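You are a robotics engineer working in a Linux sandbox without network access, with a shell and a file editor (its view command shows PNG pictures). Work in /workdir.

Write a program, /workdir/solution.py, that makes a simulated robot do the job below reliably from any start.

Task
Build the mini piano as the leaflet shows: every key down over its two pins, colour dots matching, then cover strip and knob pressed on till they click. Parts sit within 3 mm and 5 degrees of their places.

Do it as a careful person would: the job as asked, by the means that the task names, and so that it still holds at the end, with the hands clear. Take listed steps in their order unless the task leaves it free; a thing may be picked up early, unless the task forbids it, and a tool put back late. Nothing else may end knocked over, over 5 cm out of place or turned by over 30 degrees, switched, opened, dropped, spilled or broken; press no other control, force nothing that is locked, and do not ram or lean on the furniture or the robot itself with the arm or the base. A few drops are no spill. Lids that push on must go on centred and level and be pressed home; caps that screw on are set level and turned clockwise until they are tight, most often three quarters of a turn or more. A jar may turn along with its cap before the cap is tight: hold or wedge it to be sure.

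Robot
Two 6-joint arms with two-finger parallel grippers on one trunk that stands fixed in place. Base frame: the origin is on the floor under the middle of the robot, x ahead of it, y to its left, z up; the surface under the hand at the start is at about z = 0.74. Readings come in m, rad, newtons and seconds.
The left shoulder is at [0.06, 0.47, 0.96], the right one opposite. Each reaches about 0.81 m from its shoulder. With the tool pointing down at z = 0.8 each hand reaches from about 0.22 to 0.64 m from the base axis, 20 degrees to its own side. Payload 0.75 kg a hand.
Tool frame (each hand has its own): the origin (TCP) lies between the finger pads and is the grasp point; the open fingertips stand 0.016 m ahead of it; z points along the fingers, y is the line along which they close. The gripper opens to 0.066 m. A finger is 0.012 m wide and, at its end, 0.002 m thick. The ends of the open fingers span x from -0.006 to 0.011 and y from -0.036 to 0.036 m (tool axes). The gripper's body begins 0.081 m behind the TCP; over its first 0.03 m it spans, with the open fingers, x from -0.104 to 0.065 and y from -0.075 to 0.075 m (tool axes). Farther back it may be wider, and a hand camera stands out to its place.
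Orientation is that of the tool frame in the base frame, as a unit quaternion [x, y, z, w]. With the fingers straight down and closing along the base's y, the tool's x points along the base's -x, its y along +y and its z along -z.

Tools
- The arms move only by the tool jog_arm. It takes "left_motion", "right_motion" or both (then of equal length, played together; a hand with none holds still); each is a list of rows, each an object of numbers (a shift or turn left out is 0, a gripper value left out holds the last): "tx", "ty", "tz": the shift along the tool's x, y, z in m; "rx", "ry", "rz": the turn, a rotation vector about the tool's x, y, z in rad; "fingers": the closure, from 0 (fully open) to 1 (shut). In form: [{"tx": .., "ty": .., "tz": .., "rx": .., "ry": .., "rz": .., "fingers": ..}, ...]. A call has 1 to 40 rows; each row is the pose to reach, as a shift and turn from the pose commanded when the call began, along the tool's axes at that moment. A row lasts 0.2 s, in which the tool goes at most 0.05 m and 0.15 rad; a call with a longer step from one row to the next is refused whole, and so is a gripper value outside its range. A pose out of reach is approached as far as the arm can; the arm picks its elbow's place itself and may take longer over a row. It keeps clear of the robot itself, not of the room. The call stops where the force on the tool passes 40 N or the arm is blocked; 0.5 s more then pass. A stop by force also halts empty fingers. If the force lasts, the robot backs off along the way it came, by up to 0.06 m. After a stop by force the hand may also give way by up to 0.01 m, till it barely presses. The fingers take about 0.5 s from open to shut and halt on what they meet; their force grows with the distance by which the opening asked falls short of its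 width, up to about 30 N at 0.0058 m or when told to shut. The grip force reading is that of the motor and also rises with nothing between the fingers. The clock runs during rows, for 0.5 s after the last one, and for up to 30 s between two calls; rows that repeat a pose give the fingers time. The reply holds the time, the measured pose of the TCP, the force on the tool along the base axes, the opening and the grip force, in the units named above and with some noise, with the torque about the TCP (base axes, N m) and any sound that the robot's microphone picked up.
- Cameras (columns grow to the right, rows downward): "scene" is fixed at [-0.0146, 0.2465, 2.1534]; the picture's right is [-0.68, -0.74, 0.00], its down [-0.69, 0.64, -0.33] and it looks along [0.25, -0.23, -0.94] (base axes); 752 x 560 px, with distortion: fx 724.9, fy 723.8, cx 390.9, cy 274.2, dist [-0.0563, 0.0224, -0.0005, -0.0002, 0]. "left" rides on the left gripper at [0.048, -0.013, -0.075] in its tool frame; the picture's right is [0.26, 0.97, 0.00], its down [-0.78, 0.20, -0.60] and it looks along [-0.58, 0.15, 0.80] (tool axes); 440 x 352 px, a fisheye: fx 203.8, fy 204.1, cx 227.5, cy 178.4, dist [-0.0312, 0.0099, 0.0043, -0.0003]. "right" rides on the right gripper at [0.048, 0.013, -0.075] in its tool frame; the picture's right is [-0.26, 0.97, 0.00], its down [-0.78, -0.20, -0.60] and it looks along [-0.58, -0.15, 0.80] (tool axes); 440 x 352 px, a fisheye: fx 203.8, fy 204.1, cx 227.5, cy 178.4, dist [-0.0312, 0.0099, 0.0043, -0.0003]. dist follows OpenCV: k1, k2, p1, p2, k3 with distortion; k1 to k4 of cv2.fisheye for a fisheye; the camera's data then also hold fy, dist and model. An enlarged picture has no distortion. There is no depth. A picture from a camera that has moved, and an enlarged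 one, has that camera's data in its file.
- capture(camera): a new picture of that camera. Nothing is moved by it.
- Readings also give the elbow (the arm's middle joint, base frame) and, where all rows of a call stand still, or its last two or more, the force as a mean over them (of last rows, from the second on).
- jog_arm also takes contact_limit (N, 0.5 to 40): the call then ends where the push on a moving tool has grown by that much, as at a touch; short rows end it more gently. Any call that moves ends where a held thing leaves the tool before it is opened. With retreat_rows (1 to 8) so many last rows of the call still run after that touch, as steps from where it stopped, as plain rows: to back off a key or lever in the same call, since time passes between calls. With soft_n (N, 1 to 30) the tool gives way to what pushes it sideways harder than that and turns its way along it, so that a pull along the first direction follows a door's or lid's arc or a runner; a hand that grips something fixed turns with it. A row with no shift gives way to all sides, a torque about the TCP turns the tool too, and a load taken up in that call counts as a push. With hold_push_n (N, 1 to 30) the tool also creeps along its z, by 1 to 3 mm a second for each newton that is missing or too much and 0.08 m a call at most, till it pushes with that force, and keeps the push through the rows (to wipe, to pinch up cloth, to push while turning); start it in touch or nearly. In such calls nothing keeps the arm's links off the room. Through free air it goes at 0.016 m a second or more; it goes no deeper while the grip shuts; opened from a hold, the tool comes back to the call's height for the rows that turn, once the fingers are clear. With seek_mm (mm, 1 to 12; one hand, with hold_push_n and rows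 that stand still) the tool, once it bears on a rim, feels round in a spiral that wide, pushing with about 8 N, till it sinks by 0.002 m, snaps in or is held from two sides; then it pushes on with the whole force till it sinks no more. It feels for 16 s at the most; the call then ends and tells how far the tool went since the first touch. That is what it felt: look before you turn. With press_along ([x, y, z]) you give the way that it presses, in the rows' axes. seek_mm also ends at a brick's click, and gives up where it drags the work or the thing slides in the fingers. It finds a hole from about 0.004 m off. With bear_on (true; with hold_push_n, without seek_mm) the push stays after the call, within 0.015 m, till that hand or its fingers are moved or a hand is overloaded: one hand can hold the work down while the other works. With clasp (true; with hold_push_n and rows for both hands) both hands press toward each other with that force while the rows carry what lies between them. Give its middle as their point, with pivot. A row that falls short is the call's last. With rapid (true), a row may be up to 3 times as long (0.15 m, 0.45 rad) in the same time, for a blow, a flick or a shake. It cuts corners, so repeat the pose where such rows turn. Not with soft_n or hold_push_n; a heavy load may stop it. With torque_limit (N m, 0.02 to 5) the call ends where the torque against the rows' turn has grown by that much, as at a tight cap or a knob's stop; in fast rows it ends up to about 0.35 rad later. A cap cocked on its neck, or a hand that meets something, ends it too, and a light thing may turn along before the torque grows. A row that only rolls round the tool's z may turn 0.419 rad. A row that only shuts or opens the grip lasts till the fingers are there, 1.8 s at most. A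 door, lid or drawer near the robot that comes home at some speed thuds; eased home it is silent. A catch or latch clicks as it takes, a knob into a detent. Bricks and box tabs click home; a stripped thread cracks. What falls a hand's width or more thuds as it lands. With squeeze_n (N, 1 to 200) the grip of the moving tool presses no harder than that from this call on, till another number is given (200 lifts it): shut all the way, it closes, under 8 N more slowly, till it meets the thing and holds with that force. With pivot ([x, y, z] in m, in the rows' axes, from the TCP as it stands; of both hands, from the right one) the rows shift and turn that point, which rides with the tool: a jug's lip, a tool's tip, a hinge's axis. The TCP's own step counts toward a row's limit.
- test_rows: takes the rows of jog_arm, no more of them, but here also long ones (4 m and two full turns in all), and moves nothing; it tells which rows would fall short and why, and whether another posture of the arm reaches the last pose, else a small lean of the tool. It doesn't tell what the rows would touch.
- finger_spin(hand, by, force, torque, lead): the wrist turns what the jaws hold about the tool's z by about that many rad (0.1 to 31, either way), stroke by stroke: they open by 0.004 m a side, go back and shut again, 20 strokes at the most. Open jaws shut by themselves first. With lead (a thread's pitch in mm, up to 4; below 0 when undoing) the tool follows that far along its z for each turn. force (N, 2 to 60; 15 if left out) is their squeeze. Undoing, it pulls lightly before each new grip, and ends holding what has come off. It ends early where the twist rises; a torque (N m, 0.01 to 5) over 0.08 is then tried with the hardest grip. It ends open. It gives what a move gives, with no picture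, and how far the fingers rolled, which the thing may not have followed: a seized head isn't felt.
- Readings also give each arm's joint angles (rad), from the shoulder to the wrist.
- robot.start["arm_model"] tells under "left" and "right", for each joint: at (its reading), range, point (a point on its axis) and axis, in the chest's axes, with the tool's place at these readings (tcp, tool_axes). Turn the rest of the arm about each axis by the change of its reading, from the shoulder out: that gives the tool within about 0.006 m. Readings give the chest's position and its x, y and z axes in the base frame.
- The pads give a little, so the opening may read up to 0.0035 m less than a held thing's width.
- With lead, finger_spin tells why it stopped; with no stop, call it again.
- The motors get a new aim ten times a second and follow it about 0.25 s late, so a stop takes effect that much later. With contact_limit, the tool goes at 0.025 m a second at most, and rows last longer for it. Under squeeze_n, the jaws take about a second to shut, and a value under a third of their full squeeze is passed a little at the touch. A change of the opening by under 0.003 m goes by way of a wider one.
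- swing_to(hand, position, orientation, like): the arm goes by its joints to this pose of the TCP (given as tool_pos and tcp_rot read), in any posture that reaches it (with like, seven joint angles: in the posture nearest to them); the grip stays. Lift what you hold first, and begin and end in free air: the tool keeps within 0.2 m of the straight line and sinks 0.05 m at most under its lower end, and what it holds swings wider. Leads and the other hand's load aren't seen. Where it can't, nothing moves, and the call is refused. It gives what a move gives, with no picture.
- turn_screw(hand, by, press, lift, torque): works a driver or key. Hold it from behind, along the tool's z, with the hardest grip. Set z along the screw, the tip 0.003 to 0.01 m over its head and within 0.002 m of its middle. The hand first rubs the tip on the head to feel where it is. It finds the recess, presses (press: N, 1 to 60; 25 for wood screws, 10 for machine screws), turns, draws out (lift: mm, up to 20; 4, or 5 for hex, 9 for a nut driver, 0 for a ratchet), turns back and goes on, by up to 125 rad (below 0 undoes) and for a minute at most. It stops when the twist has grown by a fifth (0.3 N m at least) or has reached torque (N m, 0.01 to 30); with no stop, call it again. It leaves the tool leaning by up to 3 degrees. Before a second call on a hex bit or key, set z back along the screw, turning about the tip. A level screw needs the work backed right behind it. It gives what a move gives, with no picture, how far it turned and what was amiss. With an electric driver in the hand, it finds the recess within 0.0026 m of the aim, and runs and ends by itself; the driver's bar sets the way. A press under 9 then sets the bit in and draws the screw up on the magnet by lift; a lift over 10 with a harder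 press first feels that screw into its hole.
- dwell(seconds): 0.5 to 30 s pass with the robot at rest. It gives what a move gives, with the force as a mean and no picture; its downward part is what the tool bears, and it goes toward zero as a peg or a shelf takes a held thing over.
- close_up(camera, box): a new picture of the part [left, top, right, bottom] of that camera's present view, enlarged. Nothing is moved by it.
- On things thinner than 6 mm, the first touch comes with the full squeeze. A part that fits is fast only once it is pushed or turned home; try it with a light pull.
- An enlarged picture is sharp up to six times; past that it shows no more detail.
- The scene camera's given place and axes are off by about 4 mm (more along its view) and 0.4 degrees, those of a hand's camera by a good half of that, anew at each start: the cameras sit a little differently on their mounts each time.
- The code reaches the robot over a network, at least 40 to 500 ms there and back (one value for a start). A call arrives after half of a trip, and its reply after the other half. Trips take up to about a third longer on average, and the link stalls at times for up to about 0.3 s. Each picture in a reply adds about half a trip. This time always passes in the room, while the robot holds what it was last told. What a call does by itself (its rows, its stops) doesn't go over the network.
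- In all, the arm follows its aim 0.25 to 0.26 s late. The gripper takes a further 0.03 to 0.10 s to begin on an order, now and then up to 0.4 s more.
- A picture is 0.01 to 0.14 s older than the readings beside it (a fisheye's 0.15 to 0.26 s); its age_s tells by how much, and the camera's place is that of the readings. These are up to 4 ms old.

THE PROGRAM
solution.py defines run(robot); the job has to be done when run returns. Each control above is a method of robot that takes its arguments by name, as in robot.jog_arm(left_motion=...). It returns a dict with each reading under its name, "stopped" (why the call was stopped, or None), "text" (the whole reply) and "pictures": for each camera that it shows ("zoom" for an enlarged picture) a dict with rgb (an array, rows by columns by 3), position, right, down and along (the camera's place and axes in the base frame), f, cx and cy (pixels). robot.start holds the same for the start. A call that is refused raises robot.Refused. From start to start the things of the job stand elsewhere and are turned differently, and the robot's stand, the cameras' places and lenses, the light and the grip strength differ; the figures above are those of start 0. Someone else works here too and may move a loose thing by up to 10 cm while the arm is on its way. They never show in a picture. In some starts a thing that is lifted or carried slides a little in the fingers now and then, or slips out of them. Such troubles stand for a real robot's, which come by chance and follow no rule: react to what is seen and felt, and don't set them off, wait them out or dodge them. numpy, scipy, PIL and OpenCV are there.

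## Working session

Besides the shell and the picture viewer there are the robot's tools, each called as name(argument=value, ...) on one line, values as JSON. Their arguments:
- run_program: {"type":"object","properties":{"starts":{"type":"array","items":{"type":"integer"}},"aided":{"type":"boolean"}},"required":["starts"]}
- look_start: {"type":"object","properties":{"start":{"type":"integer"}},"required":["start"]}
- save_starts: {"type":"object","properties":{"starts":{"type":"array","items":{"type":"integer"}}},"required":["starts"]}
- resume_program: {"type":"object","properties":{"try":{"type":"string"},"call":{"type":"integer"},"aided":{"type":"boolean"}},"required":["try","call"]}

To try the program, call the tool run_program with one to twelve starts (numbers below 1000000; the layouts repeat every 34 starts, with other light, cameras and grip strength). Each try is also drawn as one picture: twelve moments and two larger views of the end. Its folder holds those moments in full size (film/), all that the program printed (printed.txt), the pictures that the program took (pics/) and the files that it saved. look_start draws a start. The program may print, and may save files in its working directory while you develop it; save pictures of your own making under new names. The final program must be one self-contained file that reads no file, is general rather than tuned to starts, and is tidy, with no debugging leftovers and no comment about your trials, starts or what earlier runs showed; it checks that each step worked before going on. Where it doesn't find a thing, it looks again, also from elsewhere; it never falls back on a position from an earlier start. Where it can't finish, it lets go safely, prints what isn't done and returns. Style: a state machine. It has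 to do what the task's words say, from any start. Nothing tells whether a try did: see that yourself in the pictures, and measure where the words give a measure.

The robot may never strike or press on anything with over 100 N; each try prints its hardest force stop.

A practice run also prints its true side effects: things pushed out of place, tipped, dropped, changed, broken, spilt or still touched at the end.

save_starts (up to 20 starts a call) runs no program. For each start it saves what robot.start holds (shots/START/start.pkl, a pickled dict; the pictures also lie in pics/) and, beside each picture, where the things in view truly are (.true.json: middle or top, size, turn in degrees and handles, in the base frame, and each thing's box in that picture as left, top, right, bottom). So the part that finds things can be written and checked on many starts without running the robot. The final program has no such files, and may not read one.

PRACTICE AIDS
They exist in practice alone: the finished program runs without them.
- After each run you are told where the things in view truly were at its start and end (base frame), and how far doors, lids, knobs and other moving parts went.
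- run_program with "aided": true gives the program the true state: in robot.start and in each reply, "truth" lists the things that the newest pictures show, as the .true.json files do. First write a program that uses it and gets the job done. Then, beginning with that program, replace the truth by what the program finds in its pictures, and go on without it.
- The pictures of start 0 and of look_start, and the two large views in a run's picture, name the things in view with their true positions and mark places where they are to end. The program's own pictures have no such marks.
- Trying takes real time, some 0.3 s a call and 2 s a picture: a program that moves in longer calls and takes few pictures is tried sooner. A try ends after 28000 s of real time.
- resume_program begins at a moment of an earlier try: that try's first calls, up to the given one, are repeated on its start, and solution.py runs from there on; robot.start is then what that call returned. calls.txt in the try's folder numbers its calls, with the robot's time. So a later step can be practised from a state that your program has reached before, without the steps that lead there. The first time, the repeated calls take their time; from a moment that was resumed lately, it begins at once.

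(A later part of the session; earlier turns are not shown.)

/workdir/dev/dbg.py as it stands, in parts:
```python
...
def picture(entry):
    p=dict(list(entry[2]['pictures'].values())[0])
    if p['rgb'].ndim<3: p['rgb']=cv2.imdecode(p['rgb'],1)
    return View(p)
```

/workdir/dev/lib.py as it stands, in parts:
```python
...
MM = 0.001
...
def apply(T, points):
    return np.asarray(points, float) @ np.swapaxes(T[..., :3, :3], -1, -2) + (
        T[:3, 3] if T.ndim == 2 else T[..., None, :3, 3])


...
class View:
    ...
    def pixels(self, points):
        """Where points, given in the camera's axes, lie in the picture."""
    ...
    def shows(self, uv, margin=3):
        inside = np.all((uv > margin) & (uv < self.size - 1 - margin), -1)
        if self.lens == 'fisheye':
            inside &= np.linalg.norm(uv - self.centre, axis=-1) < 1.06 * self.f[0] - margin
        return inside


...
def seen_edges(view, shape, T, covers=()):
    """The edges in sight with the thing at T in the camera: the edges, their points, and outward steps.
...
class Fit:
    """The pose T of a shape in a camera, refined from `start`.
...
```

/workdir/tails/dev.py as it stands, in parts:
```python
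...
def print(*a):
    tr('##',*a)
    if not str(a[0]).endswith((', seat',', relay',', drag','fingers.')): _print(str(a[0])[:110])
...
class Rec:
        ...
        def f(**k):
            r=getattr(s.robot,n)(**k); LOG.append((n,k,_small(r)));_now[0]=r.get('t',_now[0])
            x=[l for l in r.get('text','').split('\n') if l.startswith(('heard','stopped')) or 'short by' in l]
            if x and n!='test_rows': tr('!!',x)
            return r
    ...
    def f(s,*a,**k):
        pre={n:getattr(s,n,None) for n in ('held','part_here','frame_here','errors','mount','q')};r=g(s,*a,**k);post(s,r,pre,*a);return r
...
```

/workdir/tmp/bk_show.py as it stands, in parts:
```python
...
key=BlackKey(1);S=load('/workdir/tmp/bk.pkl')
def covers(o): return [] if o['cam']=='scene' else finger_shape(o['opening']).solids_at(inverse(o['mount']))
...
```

```bash
cd /workdir; cat src/30_shapes.py src/40_tracker.py
```

```text
# ---------------------------------------------------------------- outline models

EDGE = np.dtype([('point', float, 3), ('along', float, 3), ('face', float, 3), ('beyond', float, 3),
                 ('colour', float, 3), ('radius', float), ('least', float), ('noise', float),
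                 ('matte', bool), ('trust', float)])
BRIGHT = np.ones(3) / 3
RED = np.array([1.0, -0.7, -0.3])
FELT = np.array([-1.6, 2.0, -0.4])
STEEL = np.array([1.0, -0.2, 0.3])
ANY = np.zeros(3)


class Shape:
    """Edge points and convex solids of a thing. Its methods take millimetres.

    An edge runs anticlockwise round its face. It is used where that face looks at the camera,
    by a cosine of `least`, and the face beyond it does not or, on a `matte` thing, is less lit.
    `colour` weighs the change of red, green and blue from outside to inside (ANY takes every change);
    `radius` rounds the edge.
    `noise` is the error, in pixels, to be expected where an edge is found.
    """

    def __init__(self, noise=0.6):
        self.edges, self.solids, self.noise = np.zeros(0, EDGE), [], noise

    def add(self, points, along, colour, face=0, beyond=0, radius=0, least=0.25, matte=False):
        new = np.zeros(len(points), EDGE)
        values = points * MM, along, face, beyond, colour, radius * MM, least, self.noise, matte, 1
        for name, value in zip(EDGE.names, values):
            new[name] = value
        self.edges = np.concatenate([self.edges, new])

    def line(self, a, b, colour, step=5, **kind):
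        a, b = np.array(a, float), np.array(b, float)
        count = max(2, round(np.linalg.norm(b - a) / step))
        self.add(a + (b - a) * (np.arange(count)[:, None] + 0.5) / count, unit(b - a), colour, **kind)

    def top(self, corners, colour, step):
        for a, b in zip(corners, np.roll(corners, -1, 0)):
            if np.linalg.norm(b - a) > 3:
                self.line(a, b, colour, step, face=UP)

    def ring(self, centre, radius, colour, count):
        R = about(2, (np.arange(count) + 0.5) * 2 * np.pi / count)
        self.add(centre + radius * R[..., 0], R[..., 1], colour, face=UP)

    def rod(self, x, y, low, high, radius, colour, step=3):
        self.line((x, y, low), (x, y, high), colour, step, radius=radius)
        self.line((x, y, high), (x, y, low), colour, step, radius=radius)

    def solid(self, corners):
        self.solids.append(np.unique(ConvexHull(np.array(corners) * MM).equations.round(7), axis=0))

    def prism(self, low, high, colour, step, floor=True, **kind):
        """The edges between two level outlines."""
        faces = [high] + [[low[i - 1], low[i], high[i], high[i - 1]] for i in range(len(low))]
        normals = {}
        for face in faces + [low[::-1]] * floor:
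            normal = unit(np.cross(face, np.roll(face, -1, 0)).sum(0).astype(float))
            normals.update({(face[i - 1], face[i]): normal for i in range(len(face))})
        for (a, b), normal in normals.items():
            if (b, a) in normals:
                self.line(a, b, colour, step, face=normal, beyond=normals[b, a], **kind)

    def block(self, low, high, *edges, **kind):
        self.prism(low, high, *edges, **kind)
        self.solid(low + high)

    def join(self, other, T, trust=1.0):
        """A new shape: this one, and another at pose T."""
        edges = other.edges.copy()
        edges['point'] = apply(T, edges['point'])
        for name in ('along', 'face', 'beyond'):
            edges[name] = edges[name] @ T[:3, :3].T
        edges['trust'] *= trust
        both = Shape()
        both.edges = np.concatenate([self.edges, edges])
        both.solids = self.solids + other.solids_at(T)
        return both

    def solids_at(self, T):
        back = inverse(T)
        return [planes @ back for planes in self.solids]


def rectangle(x0, x1, y0, y1, z):
    return [(x0, y0, z), (x1, y0, z), (x1, y1, z), (x0, y1, z)]


def box(x0, x1, y0, y1, z0, z1):
    return rectangle(x0, x1, y0, y1, z0), rectangle(x0, x1, y0, y1, z1)


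# The frame's axes: x from the key fronts to the rear pins (x = 0), y toward the knob, z from the table.
DOTS = {'red': (180, 55, 50), 'orange': (225, 128, 52), 'yellow': (225, 190, 48), 'green': (68, 140, 68),
        'teal': (58, 152, 152), 'blue': (58, 75, 155), 'purple': (130, 65, 148), 'pink': (210, 112, 138)}
KEY_WHITE = np.array([232, 226, 212])
HUES = unit(np.array([np.subtract(rgb, np.mean(rgb)) for rgb in DOTS.values()]))
HEAD_Y = 82.25 - 23.5 * np.arange(8)
SLOT_WIDTH = np.array([70.5 / 5] * 5 + [94 / 7] * 7 + [23.5])
SLOT_Y = 94 - np.cumsum(SLOT_WIDTH) + SLOT_WIDTH / 2
WHITE_SLOTS, BLACK_SLOTS = [0, 2, 4, 5, 7, 9, 11, 12], [1, 3, 6, 8, 10]
RAIL_Z, CHEEK_Z, KEY_HEIGHT, KEY_GAP = 19.6, 46.0, 16.0, 1.2
STUDS, SHAFT = [(4, 104), (4, -104)], (-89, 119)
COVER_LIP = 8.0


def frame_shape():
    shape = Shape()
    for y, hue in zip(HEAD_Y, HUES):
        for side in (1, -1):
            x, edge = -130.8 + side * 4.5, y + side * 8
            shape.line((x, y - side * 5.5, 25.3), (x, y + side * 5.5, 25.3), hue, 3, face=UP)
            shape.line((-130.8 + side * 2.5, edge, 25.3), (-130.8 - side * 2.5, edge, 25.3), hue, 2, face=UP)
    for x in (0, -65, -103):
        for side in (1, -1):
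            shape.line((x + side * 8.9, -side * 90, RAIL_Z), (x + side * 8.9, side * 90, RAIL_Z),
                       FELT, 9, face=UP, beyond=(side, 0, 0))
    for y0, y1 in ((95.8, 141.9), (-111.8, -95.8)):
        shape.block(*box(-134.2, 21.2, y0 + 2.7, y1 - 2.7, 15, CHEEK_Z - 2.7), RED, 6, False, radius=2.7)
        shape.solid(sum(box(-136.4, 23.4, y0 + 0.5, y1 - 0.5, 0, CHEEK_Z - 0.5), []))
    for x, side in ((24, 1), (15.1, -1)):
        shape.line((x, -side * 92, 35.5), (x, side * 92, 35.5), RED, 8, face=UP, beyond=(side, 0, 0))
    shape.solid(sum(box(15.1, 24, -96, 96, 0, 35.5), []))
    shape.solid(sum(box(-135.8, -125.8, -96, 96, 0, 25.1), []))
    for y in SLOT_Y:
        shape.rod(0, y, RAIL_Z + 2, RAIL_Z + 12, 1.93, STEEL)
    for x, y in [(-65, y) for y in SLOT_Y[BLACK_SLOTS]] + [(-103, y) for y in HEAD_Y]:
        shape.rod(x, y, RAIL_Z + 1, RAIL_Z + 4, 1.93, STEEL)
    for x, y in STUDS + [SHAFT]:
        shape.rod(x, y, CHEEK_Z + 1, CHEEK_Z + 6, 2.95, -RED, 1.7)
    return shape


def head_offset(index):
    return HEAD_Y[index] - SLOT_Y[WHITE_SLOTS[index]]


def white_shape(index):
    """A white key; its origin lies under the rear hole."""
    shape, middle = Shape(0.9), head_offset(index)
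    tail, head = (SLOT_WIDTH[WHITE_SLOTS[index]] - KEY_GAP) / 2, (23.5 - KEY_GAP) / 2
    corners = np.array([(-123, middle - head), (-83.1, middle - head), (-83.1, -tail), (12, -tail),
                        (12, tail), (-83.1, tail), (-83.1, middle + head), (-123, middle + head)])
    corners = corners[np.sum(np.linalg.norm(corners[:, None] - corners, axis=-1) < 1, 1) == 1]
    shape.prism(*([(x, y, z) for x, y in corners] for z in (0, KEY_HEIGHT)), BRIGHT, 4, least=0.03, matte=True)
    shape.ring((-109, middle, KEY_HEIGHT), 8, HUES[index] - BRIGHT / 2, 20)
    shape.ring((0, 0, KEY_HEIGHT), 2.55, -BRIGHT, 8)
    shape.solid(sum(box(-123, -83.1, middle - head, middle + head, 0, KEY_HEIGHT), []))
    shape.solid(sum(box(-83.1, 12, -tail, tail, 0, KEY_HEIGHT), []))
    return shape


def black_shape():
    """A black key; its origin lies under the rear hole. Its gloss may be darker or brighter than the ground.

    Any long edge can pass for one of its sides, so its ends and its hole count for more in telling it.
    """
    shape, cap = Shape(1.8), rectangle(-77, -20.4, -4.95, 4.95, 27)
    shape.block(*box(-82, 12, -6, 6, 0, KEY_HEIGHT), ANY, 3, least=0.03)
    shape.edges = shape.edges[(shape.edges['beyond'] @ UP < 0.9) | (shape.edges['point'][:, 0] > -20.4 * MM)]
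    shape.block(rectangle(-82, -20.4, -6, 6, KEY_HEIGHT), cap, ANY, 3, False, least=0.03)
    shape.top(cap, ANY, 4)
    shape.top(rectangle(-30, 12, -6, 6, KEY_HEIGHT), ANY, 3)
    shape.ring((0, 0, KEY_HEIGHT), 2.7, -BRIGHT, 12)
    shape.edges['trust'] = np.where(np.abs(shape.edges['along'][:, 0]) > 0.99, 0.65, 2.2)
    shape.edges['noise'] *= np.sqrt(shape.edges['trust'])
    return shape


def cover_shape():
    shape = Shape(1.2)
    shape.top(rectangle(-111.8, 111.8, -20.78, 20.78, 18), ANY, 3.5)
    for side in (1, -1):
        shape.line((90 * side, 21 * side, 0), (-90 * side, 21 * side, 0), RED, 8, face=(0, side, 0))
        shape.ring((104 * side, 0, 18), 3.3, -BRIGHT, 14)
    shape.solid(sum(box(-112, 112, -21, 21, COVER_LIP, 18), []))
    shape.solid(sum(box(-94, 94, -21, 21, 0, COVER_LIP), []))
    return shape


def knob_shape():
    shape = Shape(1.0)
    shape.ring((0, 0, 18), 8.08, BRIGHT, 32)
    shape.rod(0, 0, 2, 14, 11, -BRIGHT, 1.5)
    outward, onward, _ = np.moveaxis(about(2, (np.arange(32) + 0.5) * np.pi / 16), -1, 0)
    shape.add(10.8 * outward, -onward, -BRIGHT, face=-UP)
    for z, end in ((0, -1), (17, 1)):
        shape.add(10.8 * outward + z * UP, -end * onward, -BRIGHT, face=outward, beyond=end * UP, least=0.8)
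    shape.solid([(10.3 * np.cos(a), 10.3 * np.sin(a), z) for a in np.arange(8) * np.pi / 4 for z in (0, 17)])
    return shape


def fingertip_shape(opening):
    """The fingertips' silhouettes, as the hand's own camera sees them."""
    shape, half = Shape(), opening / 2 / MM
    for side in (1, -1):
        for ends in (((-12, half + 1.9, -20), (-5.2, half, 0)), ((-5.2, half, 0), (5.2, half, 0)),
                     ((5.2, half + 0.8, 0), (9.2, half + 10.2, -20))):
            shape.line(*(np.array(ends) * (1, side, 1))[::-side], -BRIGHT, 1.2)
    return shape


def finger_shape(opening):
    """Solids that hold the fingers."""
    shape, half = Shape(), opening / 2 / MM
    for side in (1, -1):
        for sections in (((-5.7, 5.7, -0.2, 1.8, 0.3), (-19, 14, 2, 20, -38)),
                         ((-18, 13, 2, 20, -36), (-24, 22, 4.5, 28, -49), (-38, 25, 7, 40, -68),
                          (-38, 25, 9, 60, -90))):
            shape.solid([(x, side * (half + y), z) for section in sections for x, y, z in rectangle(*section)])
    return shape
# ---------------------------------------------------------------- fitting outlines to a picture

def hidden(points, eye, solids):
    ray = unit(eye - points)
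    points = points + 1.2 * MM * ray
    length = np.linalg.norm(eye - points, axis=1)
    blocked = np.zeros(len(points), bool)
    for planes in solids:
        rate = ray @ planes[:, :3].T + 1e-12
        reach = -(points @ planes[:, :3].T + planes[:, 3]) / rate
        blocked |= np.where(rate < 0, reach, 0).max(1).clip(0) < np.where(rate > 0, reach, 9).min(1).clip(0, length)
    return blocked


def seen_edges(view, shape, T, covers=()):
    """The edges in sight with the thing at T in the camera: the edges, their points, and outward steps.

    A matte thing on end shows its unlit sides, which may be darker than the ground.
    """
    edges, eye, up = shape.edges, inverse(T)[:3, 3], view.T[2, :3] @ T[:3, :3]
    ray = unit(eye - edges['point'])
    outward = unit(np.cross(edges['along'], ray))
    points = edges['point'] + edges['radius'][:, None] * outward
    facing = lambda name: (edges[name] * ray).sum(1)
    lit = edges['matte'] & ((edges['face'] - edges['beyond']) @ up > 0.5)
    keep = ((facing('face') > edges['least']) | ~edges['face'].any(1)) & ((facing('beyond') < 0.04) | lit)
    keep &= (np.abs(facing('along')) < 0.93) & view.shows(view.pixels(apply(T, points)))
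    edges, points, outward = edges[keep], points[keep], outward[keep]
    edges['colour'][edges['matte'] & (abs(up[0]) > 0.7)] = ANY
    keep = ~hidden(points + 0.4 * MM * outward, eye, shape.solids)
    for side in (2, -2):
        inside = apply(T, points + side * outward * np.linalg.norm(eye - points, axis=1)[:, None] / view.f[0])
        keep &= ~hidden(inside, np.zeros(3), covers)
    return edges[keep], points[keep], outward[keep]


def edge_pixels(view, T, edges, points, outward):
    """Pixels of edge points, and the outward normals there."""
    uv = view.pixels(apply(T, points))
    normal = unit(view.pixels(apply(T, points + 1e-4 * edges['along'])) - uv)[:, ::-1] * (-1, 1)
    side = ((view.pixels(apply(T, points + 1e-4 * outward)) - uv) * normal).sum(1)
    return uv, normal * np.sign(side)[:, None]


def weigh(change, colour):
    return np.where(colour.any(-1), (change * colour).sum(-1), 0.6 * np.linalg.norm(change, axis=-1))


def find_edges(view, uv, normal, colour, reach):
    """Offsets along the normals to the best step of the right colour, and how clear each is."""
    steps = np.arange(-2 * int(reach + 2), 2 * int(reach + 2) + 1) * 0.5
    strip = sample(view.smooth, uv[:, None] + normal[:, None] * steps[:, None])
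    drop, level = weigh(strip[:, :-4] - strip[:, 4:], colour[:, None]), strip.max(2)
    contrast = (drop / (level[:, :-4] / 2 + level[:, 4:] / 2 + 12))[:, 1:-1]
    contrast = contrast * ((drop[:, 1:-1] >= drop[:, :-2]) & (drop[:, 1:-1] > drop[:, 2:]))
    steps = steps[3:-3]
    best = (np.minimum(contrast, 0.4) * np.exp(-(steps / reach) ** 2)).argmax(1)
    row = np.arange(len(best))
    a, b, c = (drop[row, best + i] for i in range(3))
    offset = steps[best] + np.clip(0.25 * (a - c) / np.minimum(a - 2 * b + c, -1e-6), -0.5, 0.5)
    return offset, np.clip((contrast[row, best] - 0.04) / 0.12, 0, 1)


class Fit:
    """The pose T of a shape in a camera, refined from `start`.

    It is expected at `guess`, within `spread`: shifts along the shape's axes, then turns about `pivot`.
    `share` is the part of the visible outline that the picture bears out.
    """

    def __init__(self, view, shape, guess, spread, covers=(), pivot=(0, 0, 0), reaches=(4, 2.5, 2), start=None):
        to_pivot = np.eye(6)
        to_pivot[:3, 3:] = np.cross(np.eye(3), pivot).T
        stiffness = to_pivot.T @ np.diag(np.array(spread, float) ** -2) @ to_pivot
        self.T = guess if start is None else start
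        self.share, self.merit, self.count, self.information = 0.0, 0.0, 0, np.zeros((6, 6))
        for reach in reaches:
            edges, points, outward = seen_edges(view, shape, self.T, covers)
            if len(edges) < 8:
                self.share = self.merit = 0.0
                return
            uv, normal = edge_pixels(view, self.T, edges, points, outward)
            offset, clarity = find_edges(view, uv, normal, edges['colour'], reach)
            J = np.stack([((view.pixels(apply(nudge(self.T, step), points)) - uv) * normal).sum(1)
                          for step in np.eye(6) * 1e-5], 1) / 1e-5
            away, twist = twist_between(guess, self.T), np.zeros(6)
            for scale in (1, 0.6, 0.4, 0.3):
                weight = edges['trust'] * clarity / edges['noise'] ** 2
                weight /= (1 + ((offset - J @ twist) / scale / reach) ** 2) ** 2
                self.information = J.T @ (J * weight[:, None])
                twist = np.linalg.solve(self.information + stiffness, J.T @ (weight * offset) - stiffness @ away)
            self.T = nudge(self.T, twist)
            self.matched = (np.abs(offset - J @ twist) < 1) & (clarity > 0.2)
            self.uv, self.count = uv + normal * (J @ twist)[:, None], len(edges)
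            self.share = np.average(self.matched, weights=edges['trust'])
            self.merit = self.share ** 2 * edges['trust'].sum() * np.exp(-away @ stiffness @ away / 60)


def borne_out(view, T, seen, within=1.0):
    """For each of the edge points, whether the picture has such an edge there."""
    offset, clarity = find_edges(view, *edge_pixels(view, T, *seen), seen[0]['colour'], 2 * within)
    return (np.abs(offset) < within) & (clarity > 0.3)


def support(view, shape, T, rival, covers):
    """How many edge points bear out pose T where a rival pose would put them elsewhere."""
    edges, points, outward = seen = seen_edges(view, shape, T, covers)
    if not len(edges):
        return 0
    uv, normal = edge_pixels(view, T, edges, points, outward)
    apart = np.abs(((view.pixels(apply(rival, points)) - uv) * normal).sum(1)) > 2
    return np.sum(apart & borne_out(view, T, seen))


def refutes(view, shape, new, old, covers):
    """Whether the picture speaks clearly for the new fit against the old."""
    return support(view, shape, new.T, old.T, covers) > 1.7 * support(view, shape, old.T, new.T, covers) + 5


def likely_poses(view, shape, T, ranges, covers, pivot):
    """Of the poses within `ranges` of T, the few unlike ones with the strongest or the fullest outline."""
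    seen = seen_edges(view, shape, T, covers)
    if len(seen[0]) < 8 or not np.any(ranges):
        return [T]
    edges, points, outward = (array[::len(array) // 130 + 1] for array in seen)
    uv, normal = edge_pixels(view, T, edges, points, outward)
    pivot = shift(*pivot)
    moved = lambda twists: (T @ pivot @ pose(Rotation.from_rotvec(twists[:, 3:]).as_matrix(), twists[:, :3])
                            @ inverse(pivot))
    travel = np.linalg.norm(view.pixels(apply(moved(np.eye(6) * 1e-4), points)) - uv, axis=-1).mean(1) / 1e-4
    counts = np.array(ranges) * travel / 2.6
    while np.prod(2 * np.ceil(counts) + 1) > 20000:
        counts *= 0.93
    guesses = moved(grid(*[np.arange(-n, n + 1) * limit / max(n, 1) for n, limit in zip(np.ceil(counts), ranges)]))
    scores = []
    for some in np.array_split(guesses.astype(np.float32), len(guesses) // 1000 + 1):
        uv = view.pixels(apply(some, points))
        change = weigh(sample(view.evened, uv - 2 * normal) - sample(view.evened, uv + 2 * normal), edges['colour'])
        scores.append([change.clip(-most, most) @ edges['trust'] for most in (0.3, 0.12)])
    likely = set()
    for ranked in np.argsort(-np.concatenate(scores, 1))[:, :300]:
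        for _ in range(3):
            if len(ranked):
                likely.add(ranked[0])
                uv = view.pixels(apply(guesses[ranked], points))
                ranked = ranked[np.linalg.norm(uv - uv[0], axis=-1).mean(1) > 3.5]
    return guesses[sorted(likely)]


def best_of(fits):
    return max(fits, key=lambda fit: fit.merit)


def search(view, shape, T, ranges, spread, covers=(), pivot=None, reaches=(4, 2.5, 2)):
    """The best fit within `ranges` of T: shifts along the shape's axes, then turns about `pivot`."""
    pivot = shape.edges['point'].mean(0) if pivot is None else pivot
    return best_of(Fit(view, shape, T, spread, covers, pivot, reaches, start)
                   for start in likely_poses(view, shape, T, ranges, covers, pivot))
```

```bash
cd /workdir; cat src/20_camera.py; cat tails/dev.py; cat dev/dbg.py; cat tmp/bk_show.py; grep -n "^def " src/10_math.py; cat build.py
```

```text
# ---------------------------------------------------------------- pictures

class View:
    """A picture with its lens; `T` is the camera's pose as the robot gives it."""

    def __init__(self, picture):
        self.picture, self.rgb = picture, np.asarray(picture['rgb'])
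        self.size = np.array(self.rgb.shape[1::-1])
        self.f = np.array([picture['f'], picture.get('fy', picture['f'])])
        self.centre = np.array([picture['cx'], picture['cy']]) - 0.5
        self.lens, self.dist = picture.get('model'), picture.get('dist')
        U, _, V = np.linalg.svd(np.c_[picture['right'], picture['down'], picture['along']])
        self.T = pose(U @ V, picture['position'])
        self.smooth = cv2.GaussianBlur(self.rgb.astype(np.float32), (0, 0), 0.7)
        blurred = cv2.GaussianBlur(self.smooth, (0, 0), 1.3)
        self.evened = blurred / (blurred.max(2, keepdims=True) / 2 + 40)

    def pixels(self, points):
        """Where points, given in the camera's axes, lie in the picture."""
        xy, z, k = points[..., :2], points[..., 2:], self.dist
        if self.lens == 'fisheye':
            r = np.linalg.norm(xy, axis=-1, keepdims=True) + 1e-12
            angle = np.arctan2(r, z)
            return self.centre + self.f * xy / r * angle * np.polyval([*k[3::-1], 1], angle ** 2)
        xy = xy / np.maximum(z, 1e-4)
        if self.dist is not None:
            r2 = (xy ** 2).sum(-1, keepdims=True)
            p = np.array([k[3], k[2]])
            xy = xy * (np.polyval([k[4], k[1], k[0], 1], r2) + 2 * (xy @ p)[..., None]) + p * r2
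        return self.centre + self.f * xy

    def shows(self, uv, margin=3):
        inside = np.all((uv > margin) & (uv < self.size - 1 - margin), -1)
        if self.lens == 'fisheye':
            inside &= np.linalg.norm(uv - self.centre, axis=-1) < 1.06 * self.f[0] - margin
        return inside


def sample(image, uv):
    uv = uv.astype(np.float32)
    return cv2.remap(image, uv[..., 0], uv[..., 1], cv2.INTER_LINEAR, borderMode=cv2.BORDER_REPLICATE)
import pickle,time,traceback,functools
np.set_printoptions(precision=1,suppress=True,linewidth=200)
_T=open('trace.txt','w');LOG=[];FITS=[];_now=[0]
def tr(*a): _T.write('[%d] %.0fs '%(len(LOG)-1,_now[0])+' '.join(map(str,a))+'\n');_T.flush()
_print=print
def print(*a):
    tr('##',*a)
    if not str(a[0]).endswith((', seat',', relay',', drag','fingers.')): _print(str(a[0])[:110])
def _small(r): return {a:({c:{**p,'rgb':cv2.imencode('.jpg',np.asarray(p['rgb']),[1,97])[1]} for c,p in b.items()} if a=='pictures' and b else b) for a,b in r.items()}
class Rec:
    def __init__(s,robot): s.robot=robot;s.start=robot.start;s.Refused=robot.Refused
    def __getattr__(s,n):
        def f(**k):
            r=getattr(s.robot,n)(**k); LOG.append((n,k,_small(r)));_now[0]=r.get('t',_now[0])
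            x=[l for l in r.get('text','').split('\n') if l.startswith(('heard','stopped')) or 'short by' in l]
            if x and n!='test_rows': tr('!!',x)
            return r
        return f
_vi=View.__init__
def _vi2(s,p): _vi(s,p);s.index=len(LOG)-1
View.__init__=_vi2
_search=search
def search(view,*a,**k):
    f=_search(view,*a,**k)
    if hasattr(f,'uv'): FITS.append((view.index,f.uv.astype(np.float32),f.matched,f.T,f.share))
    return f
def _wrap(cls,name,post):
    g=getattr(cls,name)
    @functools.wraps(g)
    def f(s,*a,**k):
        pre={n:getattr(s,n,None) for n in ('held','part_here','frame_here','errors','mount','q')};r=g(s,*a,**k);post(s,r,pre,*a);return r
    setattr(cls,name,f)
def _tw(a,b): return twist_between(a,b)*1e3
_wrap(Builder,'sight',lambda s,f,p,*a:tr(' sight %.2f/%d'%(f.share,f.count),_tw(s.part_here,s.arm.camera()@f.T),'tip',s.plan and (inverse(s.arm.camera()@f.T)@s.arm.tip()-s.plan.grip)[:3,3]*1e3))
_wrap(Builder,'follow_load',lambda s,f,p,*a:tr(' load %.2f/%d'%(f.share,f.count),_tw(p['held'],s.held),'at',inverse(s.held)[:3,3]*1e3,'w %.1f'%(s.arm.opening*1e3)))
_wrap(Builder,'follow_frame',lambda s,f,p,*a:tr(' frame %.2f/%d'%(f.share,f.count),_tw(p['frame_here'],s.arm.camera()@f.T)))
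_wrap(Builder,'hole_errors',lambda s,e,p,*a:tr(' ERR',None if e is None else e.ravel()*1e3))
_wrap(Arm,'find_fingertips',lambda s,e,p,*a:tr(' tips',e,_tw(inverse(p['mount']),inverse(s.mount))))
_wrap(Arm,'calibrate',lambda s,e,p,q,f,T,*a:tr(' cal %.2f'%f.share,_tw(T,s.tip(q,p['errors'])@s.mount@f.T),'->',_tw(T,s.tip(q)@s.mount@f.T)))
_ref=refutes
def refutes(view,shape,new,old,covers):
    a,b=support(view,shape,new.T,old.T,covers),support(view,shape,old.T,new.T,covers)
    if a>3 or old.share<.6: tr('  rival %d:%d %.2f:%.2f'%(a,b,new.share,old.share),_tw(old.T,new.T))
    return _ref(view,shape,new,old,covers)
MOVES=[]
_wrap(Arm,'move_joints',lambda s,e,p,goal,*a:MOVES.append((len(LOG)-1,s.side,p['q'],goal,s.q)))
_wrap(Survey,'find_parts',lambda s,e,p:tr(' unfound',[q.name for q in s.bench.unfound()]))
_wrap(Survey,'measure',lambda s,e,p,v,c,sh,*a:tr('   meas %d %.2f'%(len(sh.edges),e[0]),e[1][:2,3]*1e3))
def _state(s,r,p):
    if r: tr('->',r.__name__,*(['cost %.1f grip'%s.plan.cost,s.plan.grip[:3,3]*1e3,'z',s.plan.grip[:3,2]*10,'x',np.sign(s.plan.grip[0,0]),'src',s.plan.source[:2,3]*1e3,'goal',s.plan.goal[:2,3]*1e3] if r.__name__=='approach' else []))
    if r and HOOK: HOOK(s,r)
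HOOK=None
STATES='survey choose approach grasp drag set_down put_back check_spot line_up find_frame_again lower press release check_seat recover inspect right_part unstick finish'.split()
for _n in [n for n in STATES if hasattr(Builder,n)]: _wrap(Builder,_n,_state)
def _dump(robot):
    L=LOG
    pickle.dump((robot.start,L),open('log.pkl','wb'));pickle.dump(FITS,open('fits.pkl','wb'));pickle.dump(MOVES,open('moves.pkl','wb'))
MOST_TROUBLES=12
def _guard(name):
    g=getattr(Builder,name)
    @functools.wraps(g)
    def f(s):
        try: return g(s)
        except (Trouble,s.robot.Refused): raise
        except Exception as e:
            tr('CRASH',traceback.format_exc());s.troubles+=4;raise Trouble('CRASH '+repr(e))
    setattr(Builder,name,f)
for _n in [n for n in STATES if hasattr(Builder,n)]: _guard(_n)
def run(robot):
    try: Builder(Rec(robot)).run()
    except Exception: _print(''.join(traceback.format_exc().splitlines(True)[-7:]))
    _print('t %.0f cpu %.0f calls %d mem %d'%(_now[0],time.process_time(),len(LOG),__import__('resource').getrusage(0).ru_maxrss/1e3));_dump(robot)
import sys,pickle; sys.path.insert(0,'/workdir/dev')
from lib import *
np.set_printoptions(precision=1,suppress=True,linewidth=200)
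def draw(view,fits=(),scale=2,gain=.7,covers=()):
    im=(255*(view.rgb/255)**gain).astype(np.uint8)
    if covers:
        g=grid(np.linspace(-1.2,1.2,300),np.linspace(-1,1,250));a=np.linalg.norm(g,axis=1,keepdims=True)+1e-9;P=np.c_[g/a*np.sin(a),np.cos(a)]*.3
        uv=view.pixels(P[hidden(P,np.zeros(3),covers)]);uv=uv[view.shows(uv)].round().astype(int);im[uv[:,1],uv[:,0],2]=160
    im=cv2.resize(im,None,fx=scale,fy=scale,interpolation=cv2.INTER_CUBIC)
    for f,col in zip(fits,[(0,255,255),(0,255,0),(255,255,0)]*9):
        if not hasattr(f,'uv'): continue
        for u,ok in zip(f.uv,f.matched): cv2.circle(im,tuple(np.round(((u+.5)*scale-.5)*8).astype(int)),8,col if ok else (255,0,255),-1,cv2.LINE_AA,3)
    return im
def save(path,rgb): cv2.imwrite(path,np.ascontiguousarray(rgb[:,:,::-1]))
def tile(ims,cols):
    ims=list(ims);ims+=[0*ims[0]]*(-len(ims)%cols);return np.vstack([np.hstack(ims[i:i+cols]) for i in range(0,len(ims),cols)])
def load(p): return pickle.load(open(p,'rb'))
def load_run(tag):
    import glob
    d=sorted(glob.glob('/workdir/runs/%s*'%tag))[0];st,log=load(d+'/log.pkl')
    return d,st,log
def picture(entry):
    p=dict(list(entry[2]['pictures'].values())[0])
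    if p['rgb'].ndim<3: p['rgb']=cv2.imdecode(p['rgb'],1)
    return View(p)
import sys; sys.path.insert(0,'/workdir/dev')
from dbg import *
key=BlackKey(1);S=load('/workdir/tmp/bk.pkl')
def covers(o): return [] if o['cam']=='scene' else finger_shape(o['opening']).solids_at(inverse(o['mount']))
def crop(o,text='',T=None,N=190):
    T=o['T'] if T is None else T
    v=picture(o['entry']);uv=v.pixels(apply(T,key.corners));c=uv.mean(0);h=np.abs(uv-c).max()*1.35
    M=np.array([[2*h/N,0,c[0]-h],[0,2*h/N,c[1]-h]]);im=cv2.warpAffine((255*(v.rgb/255)**.7).astype(np.uint8),M,(N,N),flags=cv2.WARP_INVERSE_MAP|cv2.INTER_CUBIC)
    for u in v.pixels(apply(T,seen_edges(v,key.shape,T,covers(o))[1]))[::2]:
        x,y=((u-c+h)*N/2/h).round().astype(int);im[y,x]=(0,255,255)
    cv2.putText(im,o['tag'],(2,11),0,.4,(255,255,0),1);cv2.putText(im,'%.2f %s'%(o['share'],text),(2,N-4),0,.4,(255,255,0),1);return im
if __name__=='__main__':
    A=[o for o in S if (o['gap']>.035 or o['up'][2]<.7) and o['share']>.66 and o['kind'] in('scene','hand')];seen=set();B=[]
    for o in A:
        k=(o['run'],round(o['gap'],2),o['kind'])
        if k not in seen: seen.add(k);B.append(o)
    print(len(B));save('/workdir/tmp/a.png',tile([crop(o,'%.0f'%o['up'][2]) for o in B[:50]],10))
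22:def unit(v):
26:def wrap(angle):
30:def grid(*axes):
34:def turn_matrix(vector):
38:def turn_vector(matrix):
45:def about(axis, angle):
57:def pose(R, position=(0, 0, 0)):
63:def shift(x=0.0, y=0.0, z=0.0):
67:def upright(x, y, yaw, z=TABLE_Z):
71:def hand_down(position, yaw, lean=0.0):
76:def inverse(T):
81:def apply(T, points):
86:def nudge(T, twist):
90:def twist_between(A, B):
96:def yaw_of(T):
100:def level(T, rest=SAME):
106:def swapped(values, axis, direction):
113:def likeness(A, B, turn, distance):
import sys,glob
parts=[open(f).read().strip('\n') for f in sorted(glob.glob('/workdir/src/*.py'))]
text='\n\n\n'.join(parts)+'\n'
open('/workdir/dev/lib.py','w').write(text)
for t in sys.argv[1:]: text+='\n\n'+open(t).read()
open('/workdir/solution.py','w').write(text)
compile(text,'solution.py','exec')
```

```bash
cd /workdir; cp -r src src_ctx11; cat > tmp/bk_f2.py <<'EOF'
from bk_show import *
def plain(view, shape, T):
    uv = view.pixels(apply(T, shape.edges['point']))
    outside = np.ones(view.size[::-1], np.uint8)
    cv2.fillConvexPoly(outside, cv2.convexHull(uv.round().astype(np.int32)), 0)
    gap = (cv2.distanceTransform(outside, cv2.DIST_L2, 3) - 2.5) / view.f[0] * np.linalg.norm(T[:3, 3])
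    shown = view.shows(np.indices(view.size).T)
    logs = np.log(view.smooth + 8)
    inside, around = logs[shown & (outside == 0)], logs[shown & (np.abs(gap - 3.5 * MM) < 1.8 * MM)]
    ground=np.median(around,0)
    def lt(c):
        c=c-ground;li=c.mean(1);return li,np.linalg.norm(c-li[:,None],axis=1)
    li,ti=lt(around);r=np.mean((li<.25)&(ti<.12))
    li,ti=lt(inside)
    return view.shows(uv).mean(),r,np.median(li),np.median(ti),np.mean((li<.35)&(ti<.2))
R=[]
for o in S:
    if o['kind'] not in('scene','hand','approach') or '26_' in o['run']: continue
    true=o['gap']<.03 and o['up'][2]>.7 and o['share']>.6; false=o['gap']>.035 and o['share']>.45
    if not(true or false): continue
    v=picture(o['entry']);cv=covers(o);f=Fit(v,key.shape,o['T'],[.002,.002,.001,.004,.004,.02],cv,key.middle,(2,))
    sh=f.share*min(1,1.8*f.count/(len(seen_edges(v,key.shape,f.T)[0])+1))
    R.append((o['kind'],true,sh,*plain(v,key.shape,f.T),o['tag']))
np.set_printoptions(precision=2)
for k in('scene','hand','approach'):
    for t in(True,False):
        A=np.array([r[2:-1] for r in R if r[0]==k and r[1]==t],float)
        if not len(A): continue
        ok=(A[:,1]>.7)&(A[:,2]>.75)&(A[:,5]>.5)
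        print(k,t,len(A),'pass',ok.sum(),'share of passing',np.percentile(A[ok,0],[0,1,5,50,95,100]) if ok.any() else None,'failing',np.percentile(A[~ok,0],[0,50,90,99,100]) if (~ok).any() else None)
        if t: print('   ',[(r[-1],np.round(r[2:-1],2).tolist()) for r,o in zip([r for r in R if r[0]==k and r[1]==t],ok) if not o][:8])
        else: print('   ',[(r[-1],round(r[2],2)) for r,o in zip([r for r in R if r[0]==k and r[1]==t],ok) if o and r[2]>.55][:20])
EOF
python3 build.py tails/dev.py; cd tmp; time python3 bk_f2.py
```

```text
scene True 160 pass 159 share of passing [0.37 0.54 0.75 0.85 0.96 1.  ] failing [0.78 0.78 0.78 0.78 0.78]
    [('27_158:28', [0.78, 1.0, 0.6, -0.56, 0.04, 1.0])]
scene False 145 pass 7 share of passing [0.32 0.32 0.33 0.52 0.88 0.95] failing [0.31 0.42 0.57 0.61 0.61]
    [('29_188:122', np.float64(0.95)), ('29_197:161', np.float64(0.7))]
hand True 14 pass 14 share of passing [0.63 0.64 0.65 0.77 0.92 0.96] failing None
    []
hand False 176 pass 52 share of passing [0.   0.15 0.35 0.47 0.63 0.77] failing [0.29 0.48 0.69 0.81 0.81]
    [('29_195:236', np.float64(0.57)), ('29_195:274', np.float64(0.58)), ('29_195:332', np.float64(0.77)), ('29_197:337', np.float64(0.59)), ('29_197:339', np.float64(0.55)), ('29_197:398', np.float64(0.66)), ('29_197:422', np.float64(0.6)), ('29_197:424', np.float64(0.61)), ('29_197:426', np.float64(0.59)), ('29_197:431', np.float64(0.57)), ('29_197:453', np.float64(0.56)), ('29_197:455', np.float64(0.66)), ('29_197:457', np.float64(0.56)), ('29_200:170', np.float64(0.56))]
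approach True 348 pass 263 share of passing [0.62 0.67 0.71 0.83 0.92 0.97] failing [0.6  0.81 0.91 0.93 0.96]
    [('20_34:180', [0.92, 1.0, 0.68, -0.56, 0.04, 1.0]), ('20_44:68', [0.78, 1.0, 0.64, -0.45, 0.05, 1.0]), ('20_44:93', [0.78, 1.0, 0.66, -0.44, 0.05, 1.0]), ('20_44:183', [0.6, 0.93, 0.51, -0.83, 0.11, 0.84]), ('20_44:185', [0.78, 1.0, 0.6, -0.42, 0.07, 0.98]), ('20_51:82', [0.8, 1.0, 0.72, -0.45, 0.05, 1.0]), ('20_51:174', [0.83, 1.0, 0.64, -0.8, 0.09, 0.99]), ('20_56:107', [0.8, 1.0, 0.75, -0.52, 0.05, 1.0])]
approach False 17 pass 3 share of passing [0.44 0.44 0.47 0.81 0.84 0.84] failing [0.36 0.54 0.74 0.82 0.83]
    [('29_188:126', np.float64(0.84)), ('29_197:169', np.float64(0.81))]
real	0m19.293s
user	0m18.606s
sys	0m0.821s
```

```bash
cd /workdir; sed -n 60,250p src/50_arm.py
```

```text
    return at(np.interp(np.r_[0, np.cumsum(ease)] / ease.sum() * rows[-1], rows, share))


def joint_play(q):
    """Sag of the soft joints under gravity, and half the width of their dead band."""
    reach = np.hypot(*forward(q)[:2, 3])
    fore = reach - (about(1, q[1]) @ UPPER_ARM)[0]
    sag = np.array([0, 2 + 44 * reach, 13 - 28 * fore, 0, 0, 0])
    band = np.array([2.4, 9 + 24 * reach, 1 + 28 * fore, 3, 4.5, 4.5])
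    return sag * 1e-3, band * 1e-3


class Arm:
    """One arm. Its poses are those of the point between the fingertips.

    `errors` holds what the readings are off by: six joint angles and the shoulder's place.
    `refused` lists the poses that the robot would not go to.
    """

    def __init__(self, robot, side):
        self.robot, self.side = robot, side
        model = robot.start['arm_model'][side]
        mirror = np.sign(model['axis'][0][2])
        self.signs = np.array([mirror, 1, 1, mirror, 1, mirror])
        chest = pose(np.array(robot.start['chest axes']).T, robot.start['chest position'])
        self.shoulder = chest @ shift(*model['point'][1])
        self.limits = np.array(model['range'])[JOINTS]
        tcp = self.shoulder @ forward(np.array(model['at'])[JOINTS] * self.signs)
        self.mount = inverse(tcp @ TCP_TO_TIP) @ View(robot.start['pictures'][side]).T
        self.errors = np.zeros(9)
        self.doubt = np.diag([0.025, 0.02, 0.02, 0.05, 0.04, 0.05, 0.008, 0.008, 0.004]) ** 2
        self.extra_lag, self.stall = np.zeros((3, 6)), np.zeros(6)
        self.read(robot.start)
        self.command, self.command_known = self.q.copy(), False
        self.calibrated = self.clicked = False
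        self.refused = []

    def read(self, reply):
        self.reply = reply
        self.q = np.array(reply[self.side + '_joint angles'])[JOINTS] * self.signs
        self.opening = reply[self.side + '_grip_width']

    def tip(self, q=None, errors=None):
        q = self.q if q is None else q
        errors = self.errors if errors is None else errors
        return shift(*errors[6:]) @ self.shoulder @ forward(q + errors[:6]) @ TCP_TO_TIP

    def camera(self):
        return self.tip() @ self.mount

    def solve(self, T):
        base = shift(*self.errors[6:]) @ self.shoulder
        return wrap(backward(inverse(base) @ T @ inverse(TCP_TO_TIP)) - self.errors[:6])

    def allows(self, q, reserve=0.0):
        """Whether postures keep off the joints' ends, the straight elbow and the straight wrist."""
        margin = reserve * np.array([0.03, 0.015, 0.06, 0.03, 0.04, 0.06])
        low = np.maximum(self.limits[:, 0] + 0.01, [-1.6, -9, 0.36, -1.7, 0.2, -9])
        high = np.minimum(self.limits[:, 1] - 0.01, [1.6, 9, 2.8, 1.7, 9, 9])
        return np.all((q > low + margin) & (q < high - margin), -1)

    def look(self):
        return View(self.robot.capture(camera=self.side)['pictures'][self.side])

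    def finger_solids(self):
        return finger_shape(self.opening).solids_at(inverse(self.mount))

    def link_solids(self):
        """Solids that hold the whole arm."""
        upper = about(2, self.q[0]) @ about(1, self.q[1])
        elbow, tip = upper @ UPPER_ARM, inverse(self.shoulder) @ self.tip()
        wrist, cube = apply(tip, (0, 0, -0.21)), grid(*[(-0.055, 0.055)] * 3)
        shape = Shape()
        for a, b in ((-0.12 * UP, 0 * UP), (0 * UP, elbow), (elbow, wrist)):
            shape.solid(np.r_[a + cube, b + cube] / MM)
        shape.solid(apply(tip, hand_points(FULL_OPENING) * 1.1) / MM)
        return shape.solids_at(self.shoulder)

    def find_fingertips(self, views):
        """Corrects the camera's place on the hand. The dark fingers stand out in the brightest of many views."""
        blend = View({**views[0].picture, 'rgb': np.max([view.rgb for view in views], 0)})
        fit = search(blend, fingertip_shape(self.opening), inverse(self.mount), (0.005, 0.005, 0.007, 0, 0, 0),
                     [0.004] * 3 + [0.002] * 3, reaches=(3, 2, 2))
        if fit.share > 0.7:
            self.mount = inverse(fit.T)
        return fit.share > 0.7

    def calibrate(self, q, fit, true_pose, slack):
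        """Corrects `errors` by a fit, made in posture q, of something whose pose is known to within `slack`."""
        noise = np.linalg.inv(fit.information + np.eye(6)) + np.diag(slack) ** 2
        miss = lambda errors: twist_between(true_pose, self.tip(q, errors) @ self.mount @ fit.T)
        errors = self.errors
        for _ in range(3):
            J = np.stack([miss(errors + step) - miss(errors - step) for step in np.eye(9) * 1e-4], 1) / 2e-4
            gain = self.doubt @ J.T @ np.linalg.inv(J @ self.doubt @ J.T + noise)
            errors = self.errors - gain @ (miss(errors) + J @ (self.errors - errors))
        self.errors, self.doubt = errors, self.doubt - gain @ J @ self.doubt

    def send(self, commands, opening=None, **options):
        """Plays joint commands, one a row."""
        gap = twist_between(forward(self.command), forward(commands[0])).reshape(2, 3)
        extra = int(np.max(np.linalg.norm(gap, axis=1) / (0.045, 0.14)))
        commands = [*np.linspace(self.command, commands[0], 2 * extra + 2)[1:-1], *commands]
        for first in range(0, len(commands), 40):
            some, origin = commands[first:first + 40], forward(self.command)
            rows = [dict(zip(ROW_NAMES, twist_between(origin, T).tolist())) for T in forward(some)]
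            if opening is not None:
                rows[0]['fingers'] = float(np.clip(1 - opening / FULL_OPENING, 0, 1))
            self.read(self.robot.jog_arm(**{self.side + '_motion': rows}, **options))
            self.command = np.array(some[-1])
            self.clicked |= 'snap' in self.reply['text']
            short = 'short by' in self.reply['text']
            if short:
                self.refused.append(forward(commands[-1]))
            if short or self.reply['stopped']:
                self.command, self.command_known = self.q.copy(), False
                raise Trouble('the %s arm was stopped: %s' % (self.side, self.reply['stopped'] or 'out of reach'))

    def set_fingers(self, opening, **options):
        self.send([self.command], opening, **options)

    def settle_command(self):
        """An absolute order, in free air, after which the commanded pose is known."""
        q = self.q - joint_play(self.q)[0]
        T = self.shoulder @ forward(q)
        self.read(self.robot.swing_to(hand=self.side, position=T[:3, 3].tolist(),
                                      orientation=Rotation.from_matrix(T[:3, :3]).as_quat().tolist(),
                                      like=np.insert(q * self.signs, 2, 0).tolist()))
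        self.command, self.command_known = q, not self.reply['stopped']

    def move_joints(self, goal, pace=0.04, exact=True, free=True, insist=False, opening=None):
        """Moves with each joint's command led by its sag and dead band, and ends inside the band.

        In `free` air, or past the goal, what it misses the goal by is learnt for the next moves.
        To `insist` is to lead a joint further by what it has just stalled short.
        """
        if free and not self.command_known:
            self.settle_command()
        path = route(self.q, goal, pace)
        ways = np.sign(np.gradient(path, axis=0)).astype(int) * (np.ptp(path, axis=0) > 0.8e-3)
        lead = insist * self.stall * (np.sign(self.stall) == ways[-1]) * np.exp(-np.abs(goal - self.q) / 0.06)
        joints, commands = np.arange(6), []
        for q, way in zip(path, ways):
            sag, band = joint_play(q)
            commands.append(q - sag + way * band - self.extra_lag[way, joints] + lead)
        if exact:
            commands += [commands[-1]] * 2 + [goal - sag - self.extra_lag[0]]
        self.send(commands, opening)
        short = (goal - self.q) * way
        stall = way * np.clip(np.abs(lead) + np.maximum(0.35 * short, short - 2.5e-3), 0, MOST_STALL)
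        self.stall = np.where(way == 0, self.stall, stall)
        wanted, missed = ((forward(a) - forward(b))[:3, 3] for a, b in ((goal, path[0]), (self.q, goal)))
        if exact and free and np.linalg.norm(missed) > MOST_MISS:
            raise Trouble('the %s arm does not get to where it is sent' % self.side)
        if exact and (free or wanted @ missed > 0):
            miss = (self.q - goal - lead) * (np.abs(goal - path[0]) > 3e-3) * np.abs(way)
            self.extra_lag += 0.15 * np.clip(miss, -8e-3, 8e-3)
            self.extra_lag[way, joints] += 0.2 * np.clip(miss, -8e-3, 8e-3) + 0.4 * way * np.clip(way * miss - 5e-3, 0, 0.012)

    def posture(self, T):
        q = self.solve(T)
        if not self.allows(q):
            raise Trouble('a pose is out of the %s arm\'s reach' % self.side)
        return q

    def move(self, T, **how):
        self.move_joints(self.posture(T), **how)

    def trim(self, T, points, **how):
        """Brings points of the hand to where T has them by few joints, as each that moves adds scatter."""
        goal = self.posture(T)
        place = lambda tip: np.r_[(apply(tip, points) * (1, 1, 0.4)).ravel() / np.sqrt(len(points)),
                                  0.025 * twist_between(T, tip)[3:]]
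        J = np.stack([place(self.tip(goal + step)) - place(T) for step in np.eye(6) * 1e-4], 1) / 1e-4
        choices = []
        for moving in grid(*[(False, True)] * 6):
            off = (self.q - goal) * ~moving
            off[moving] = -np.linalg.pinv(J[:, moving]) @ J @ off
            choices.append((np.sum((J @ off) ** 2) + np.sum((J * JOINT_SCATTER * moving) ** 2) / 2, off))
        q = goal + min(choices, key=lambda choice: choice[0])[1]
        self.move_joints(q if self.allows(q) else goal, **how)

    def raised(self, q, height):
        """A posture that much higher, drawn in toward the shoulder as far as that takes."""
        T = self.tip(q)
        inward = unit((self.shoulder[:3, 3] - T[:3, 3]) * (1, 1, 0))
        for back in (0, 0.15, 0.4, 1):
            higher = self.solve(shift(*(UP + back * inward) * height) @ T)
            if self.allows(higher) and np.abs(higher - q).max() < 1:
                return higher
        return q - (0, height / 0.45, 0, 0, 0, 0)
```

```bash
cd /workdir; sed -n 1,60p src/50_arm.py; grep -n -B6 -A3 "steps farther" runs/029_start188/trace.txt | cut -c1-260
```

```text
# ---------------------------------------------------------------- arms

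JOINTS = [0, 1, 3, 4, 5, 6]
UPPER_ARM = np.array([0.0595, 0.0, 0.3])
FOREARM = np.array([0.0, 0.0, 0.3])
WRIST_TO_TCP = 0.1998
TCP_TO_TIP = shift(0.002, 0.0, 0.016)
FULL_OPENING = 0.066
JOINT_STEP = np.array([0.08, 0.05, 0.06, 0.14, 0.14, 0.14])
JOINT_SCATTER = np.array([1.2, 3.0, 4.0, 2.0, 3.0, 2.5]) * 1e-3
MOST_STALL, MOST_MISS = 0.016, 0.025
ROW_NAMES = ('tx', 'ty', 'tz', 'rx', 'ry', 'rz')


def forward(q):
    """TCP poses relative to the shoulder."""
    q = np.moveaxis(np.asarray(q, float), -1, 0)
    upper = about(2, q[0]) @ about(1, q[1])
    fore = upper @ about(1, q[2])
    R = fore @ about(2, q[3]) @ about(1, q[4]) @ about(2, q[5])
    return pose(R, upper @ UPPER_ARM + fore @ FOREARM + R[..., 2] * WRIST_TO_TCP)


def backward(T):
    """Elbow-up joint angles for TCP poses relative to the shoulder; nan out of reach."""
    x, y, z = np.moveaxis(T[..., :3, 3] - T[..., :3, 2] * WRIST_TO_TCP, -1, 0)
    a, b, crank = np.linalg.norm(UPPER_ARM), FOREARM[2], np.arctan2(UPPER_ARM[0], UPPER_ARM[2])
    with np.errstate(invalid='ignore'):
        bend = np.arccos((x * x + y * y + z * z - a * a - b * b) / (2 * a * b))
    q0 = np.arctan2(y, x)
    q1 = np.arctan2(np.hypot(x, y), z) - np.arctan2(b * np.sin(bend), a + b * np.cos(bend)) - crank
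    q2 = bend + crank
    W = about(1, -q1 - q2) @ about(2, -q0) @ T[..., :3, :3]
    return np.stack([q0, q1, q2, np.arctan2(W[..., 1, 2], W[..., 0, 2]),
                     np.arccos(np.clip(W[..., 2, 2], -1, 1)),
                     np.arctan2(W[..., 2, 1], -W[..., 2, 0])], -1)


def route(start, end, pace):
    """Postures, one a row, that take the TCP round the shoulder at an even rate of climb."""
    def at(share):
        q = start + (end - start) * share[:, None]
        T = forward(q)
        polar = np.array([(np.hypot(x, y), np.arctan2(y, x), z) for x, y, z in forward([start, end])[:, :3, 3]])
        radius, angle, z = (polar[0] + (polar[1] - polar[0]) * share[:, None]).T
        T[:, :3, 3] = np.c_[radius * np.cos(angle), radius * np.sin(angle), z]
        change = wrap(backward(T) - q)
        return q + change if np.all(np.abs(change) < 0.6) else q

    share = np.linspace(0, 1, 17)
    q = at(share)
    T = forward(q)
    steps = np.array([twist_between(a, b) for a, b in zip(T, T[1:])])
    rows = np.max([np.abs(np.diff(q, axis=0) / JOINT_STEP).max(1),
                   np.linalg.norm(steps[:, :3], axis=1) / pace,
                   np.linalg.norm(steps[:, 3:], axis=1) / 0.12], 0)
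    rows = np.r_[0, np.cumsum(rows + 1e-9)]
    count = int(rows[-1]) + 2
    ease = np.minimum(1, 0.55 * np.minimum(np.arange(1, count + 1), np.arange(count, 0, -1)))
    return at(np.interp(np.r_[0, np.cumsum(ease)] / ease.sum() * rows[-1], rows, share))
178-[197] 342s  cal 0.93 [ 0.7 -0.9  3.4 -5.1 -7.3 -0.8] -> [ 0.2  0.   0.4  0.1 -1.2 -1.1]
179-[197] 342s  cal 0.81 [ 0.6  0.5  0.4 -6.2 -1.8  3.9] -> [-0.   0.1 -0.1 -3.9  0.1  1.8]
180-[197] 342s  cal 0.91 [-0.4  0.   0.8  0.9 -1.9 -0.7] -> [-0.2  0.1  0.6  0.7 -1.4 -0.3]
181-[197] 342s -> choose
182-[197] 342s ## black key: left arm, relay
183-[197] 342s -> approach cost 3.7 grip [-30.    0.   17.6] z [ 1.2 -0.  -9.9] x 1.0 src [493.8 255.5] goal [282.9 124.9]
184:[197] 342s ## Trouble in approach: row 4 steps farther than a row can; nothing moved
185-[200] 347s -> survey
186-[203] 352s    meas 476 0.97 [493.8 255.5]
187-[203] 352s    meas 476 0.53 [489.8 246.7]
```

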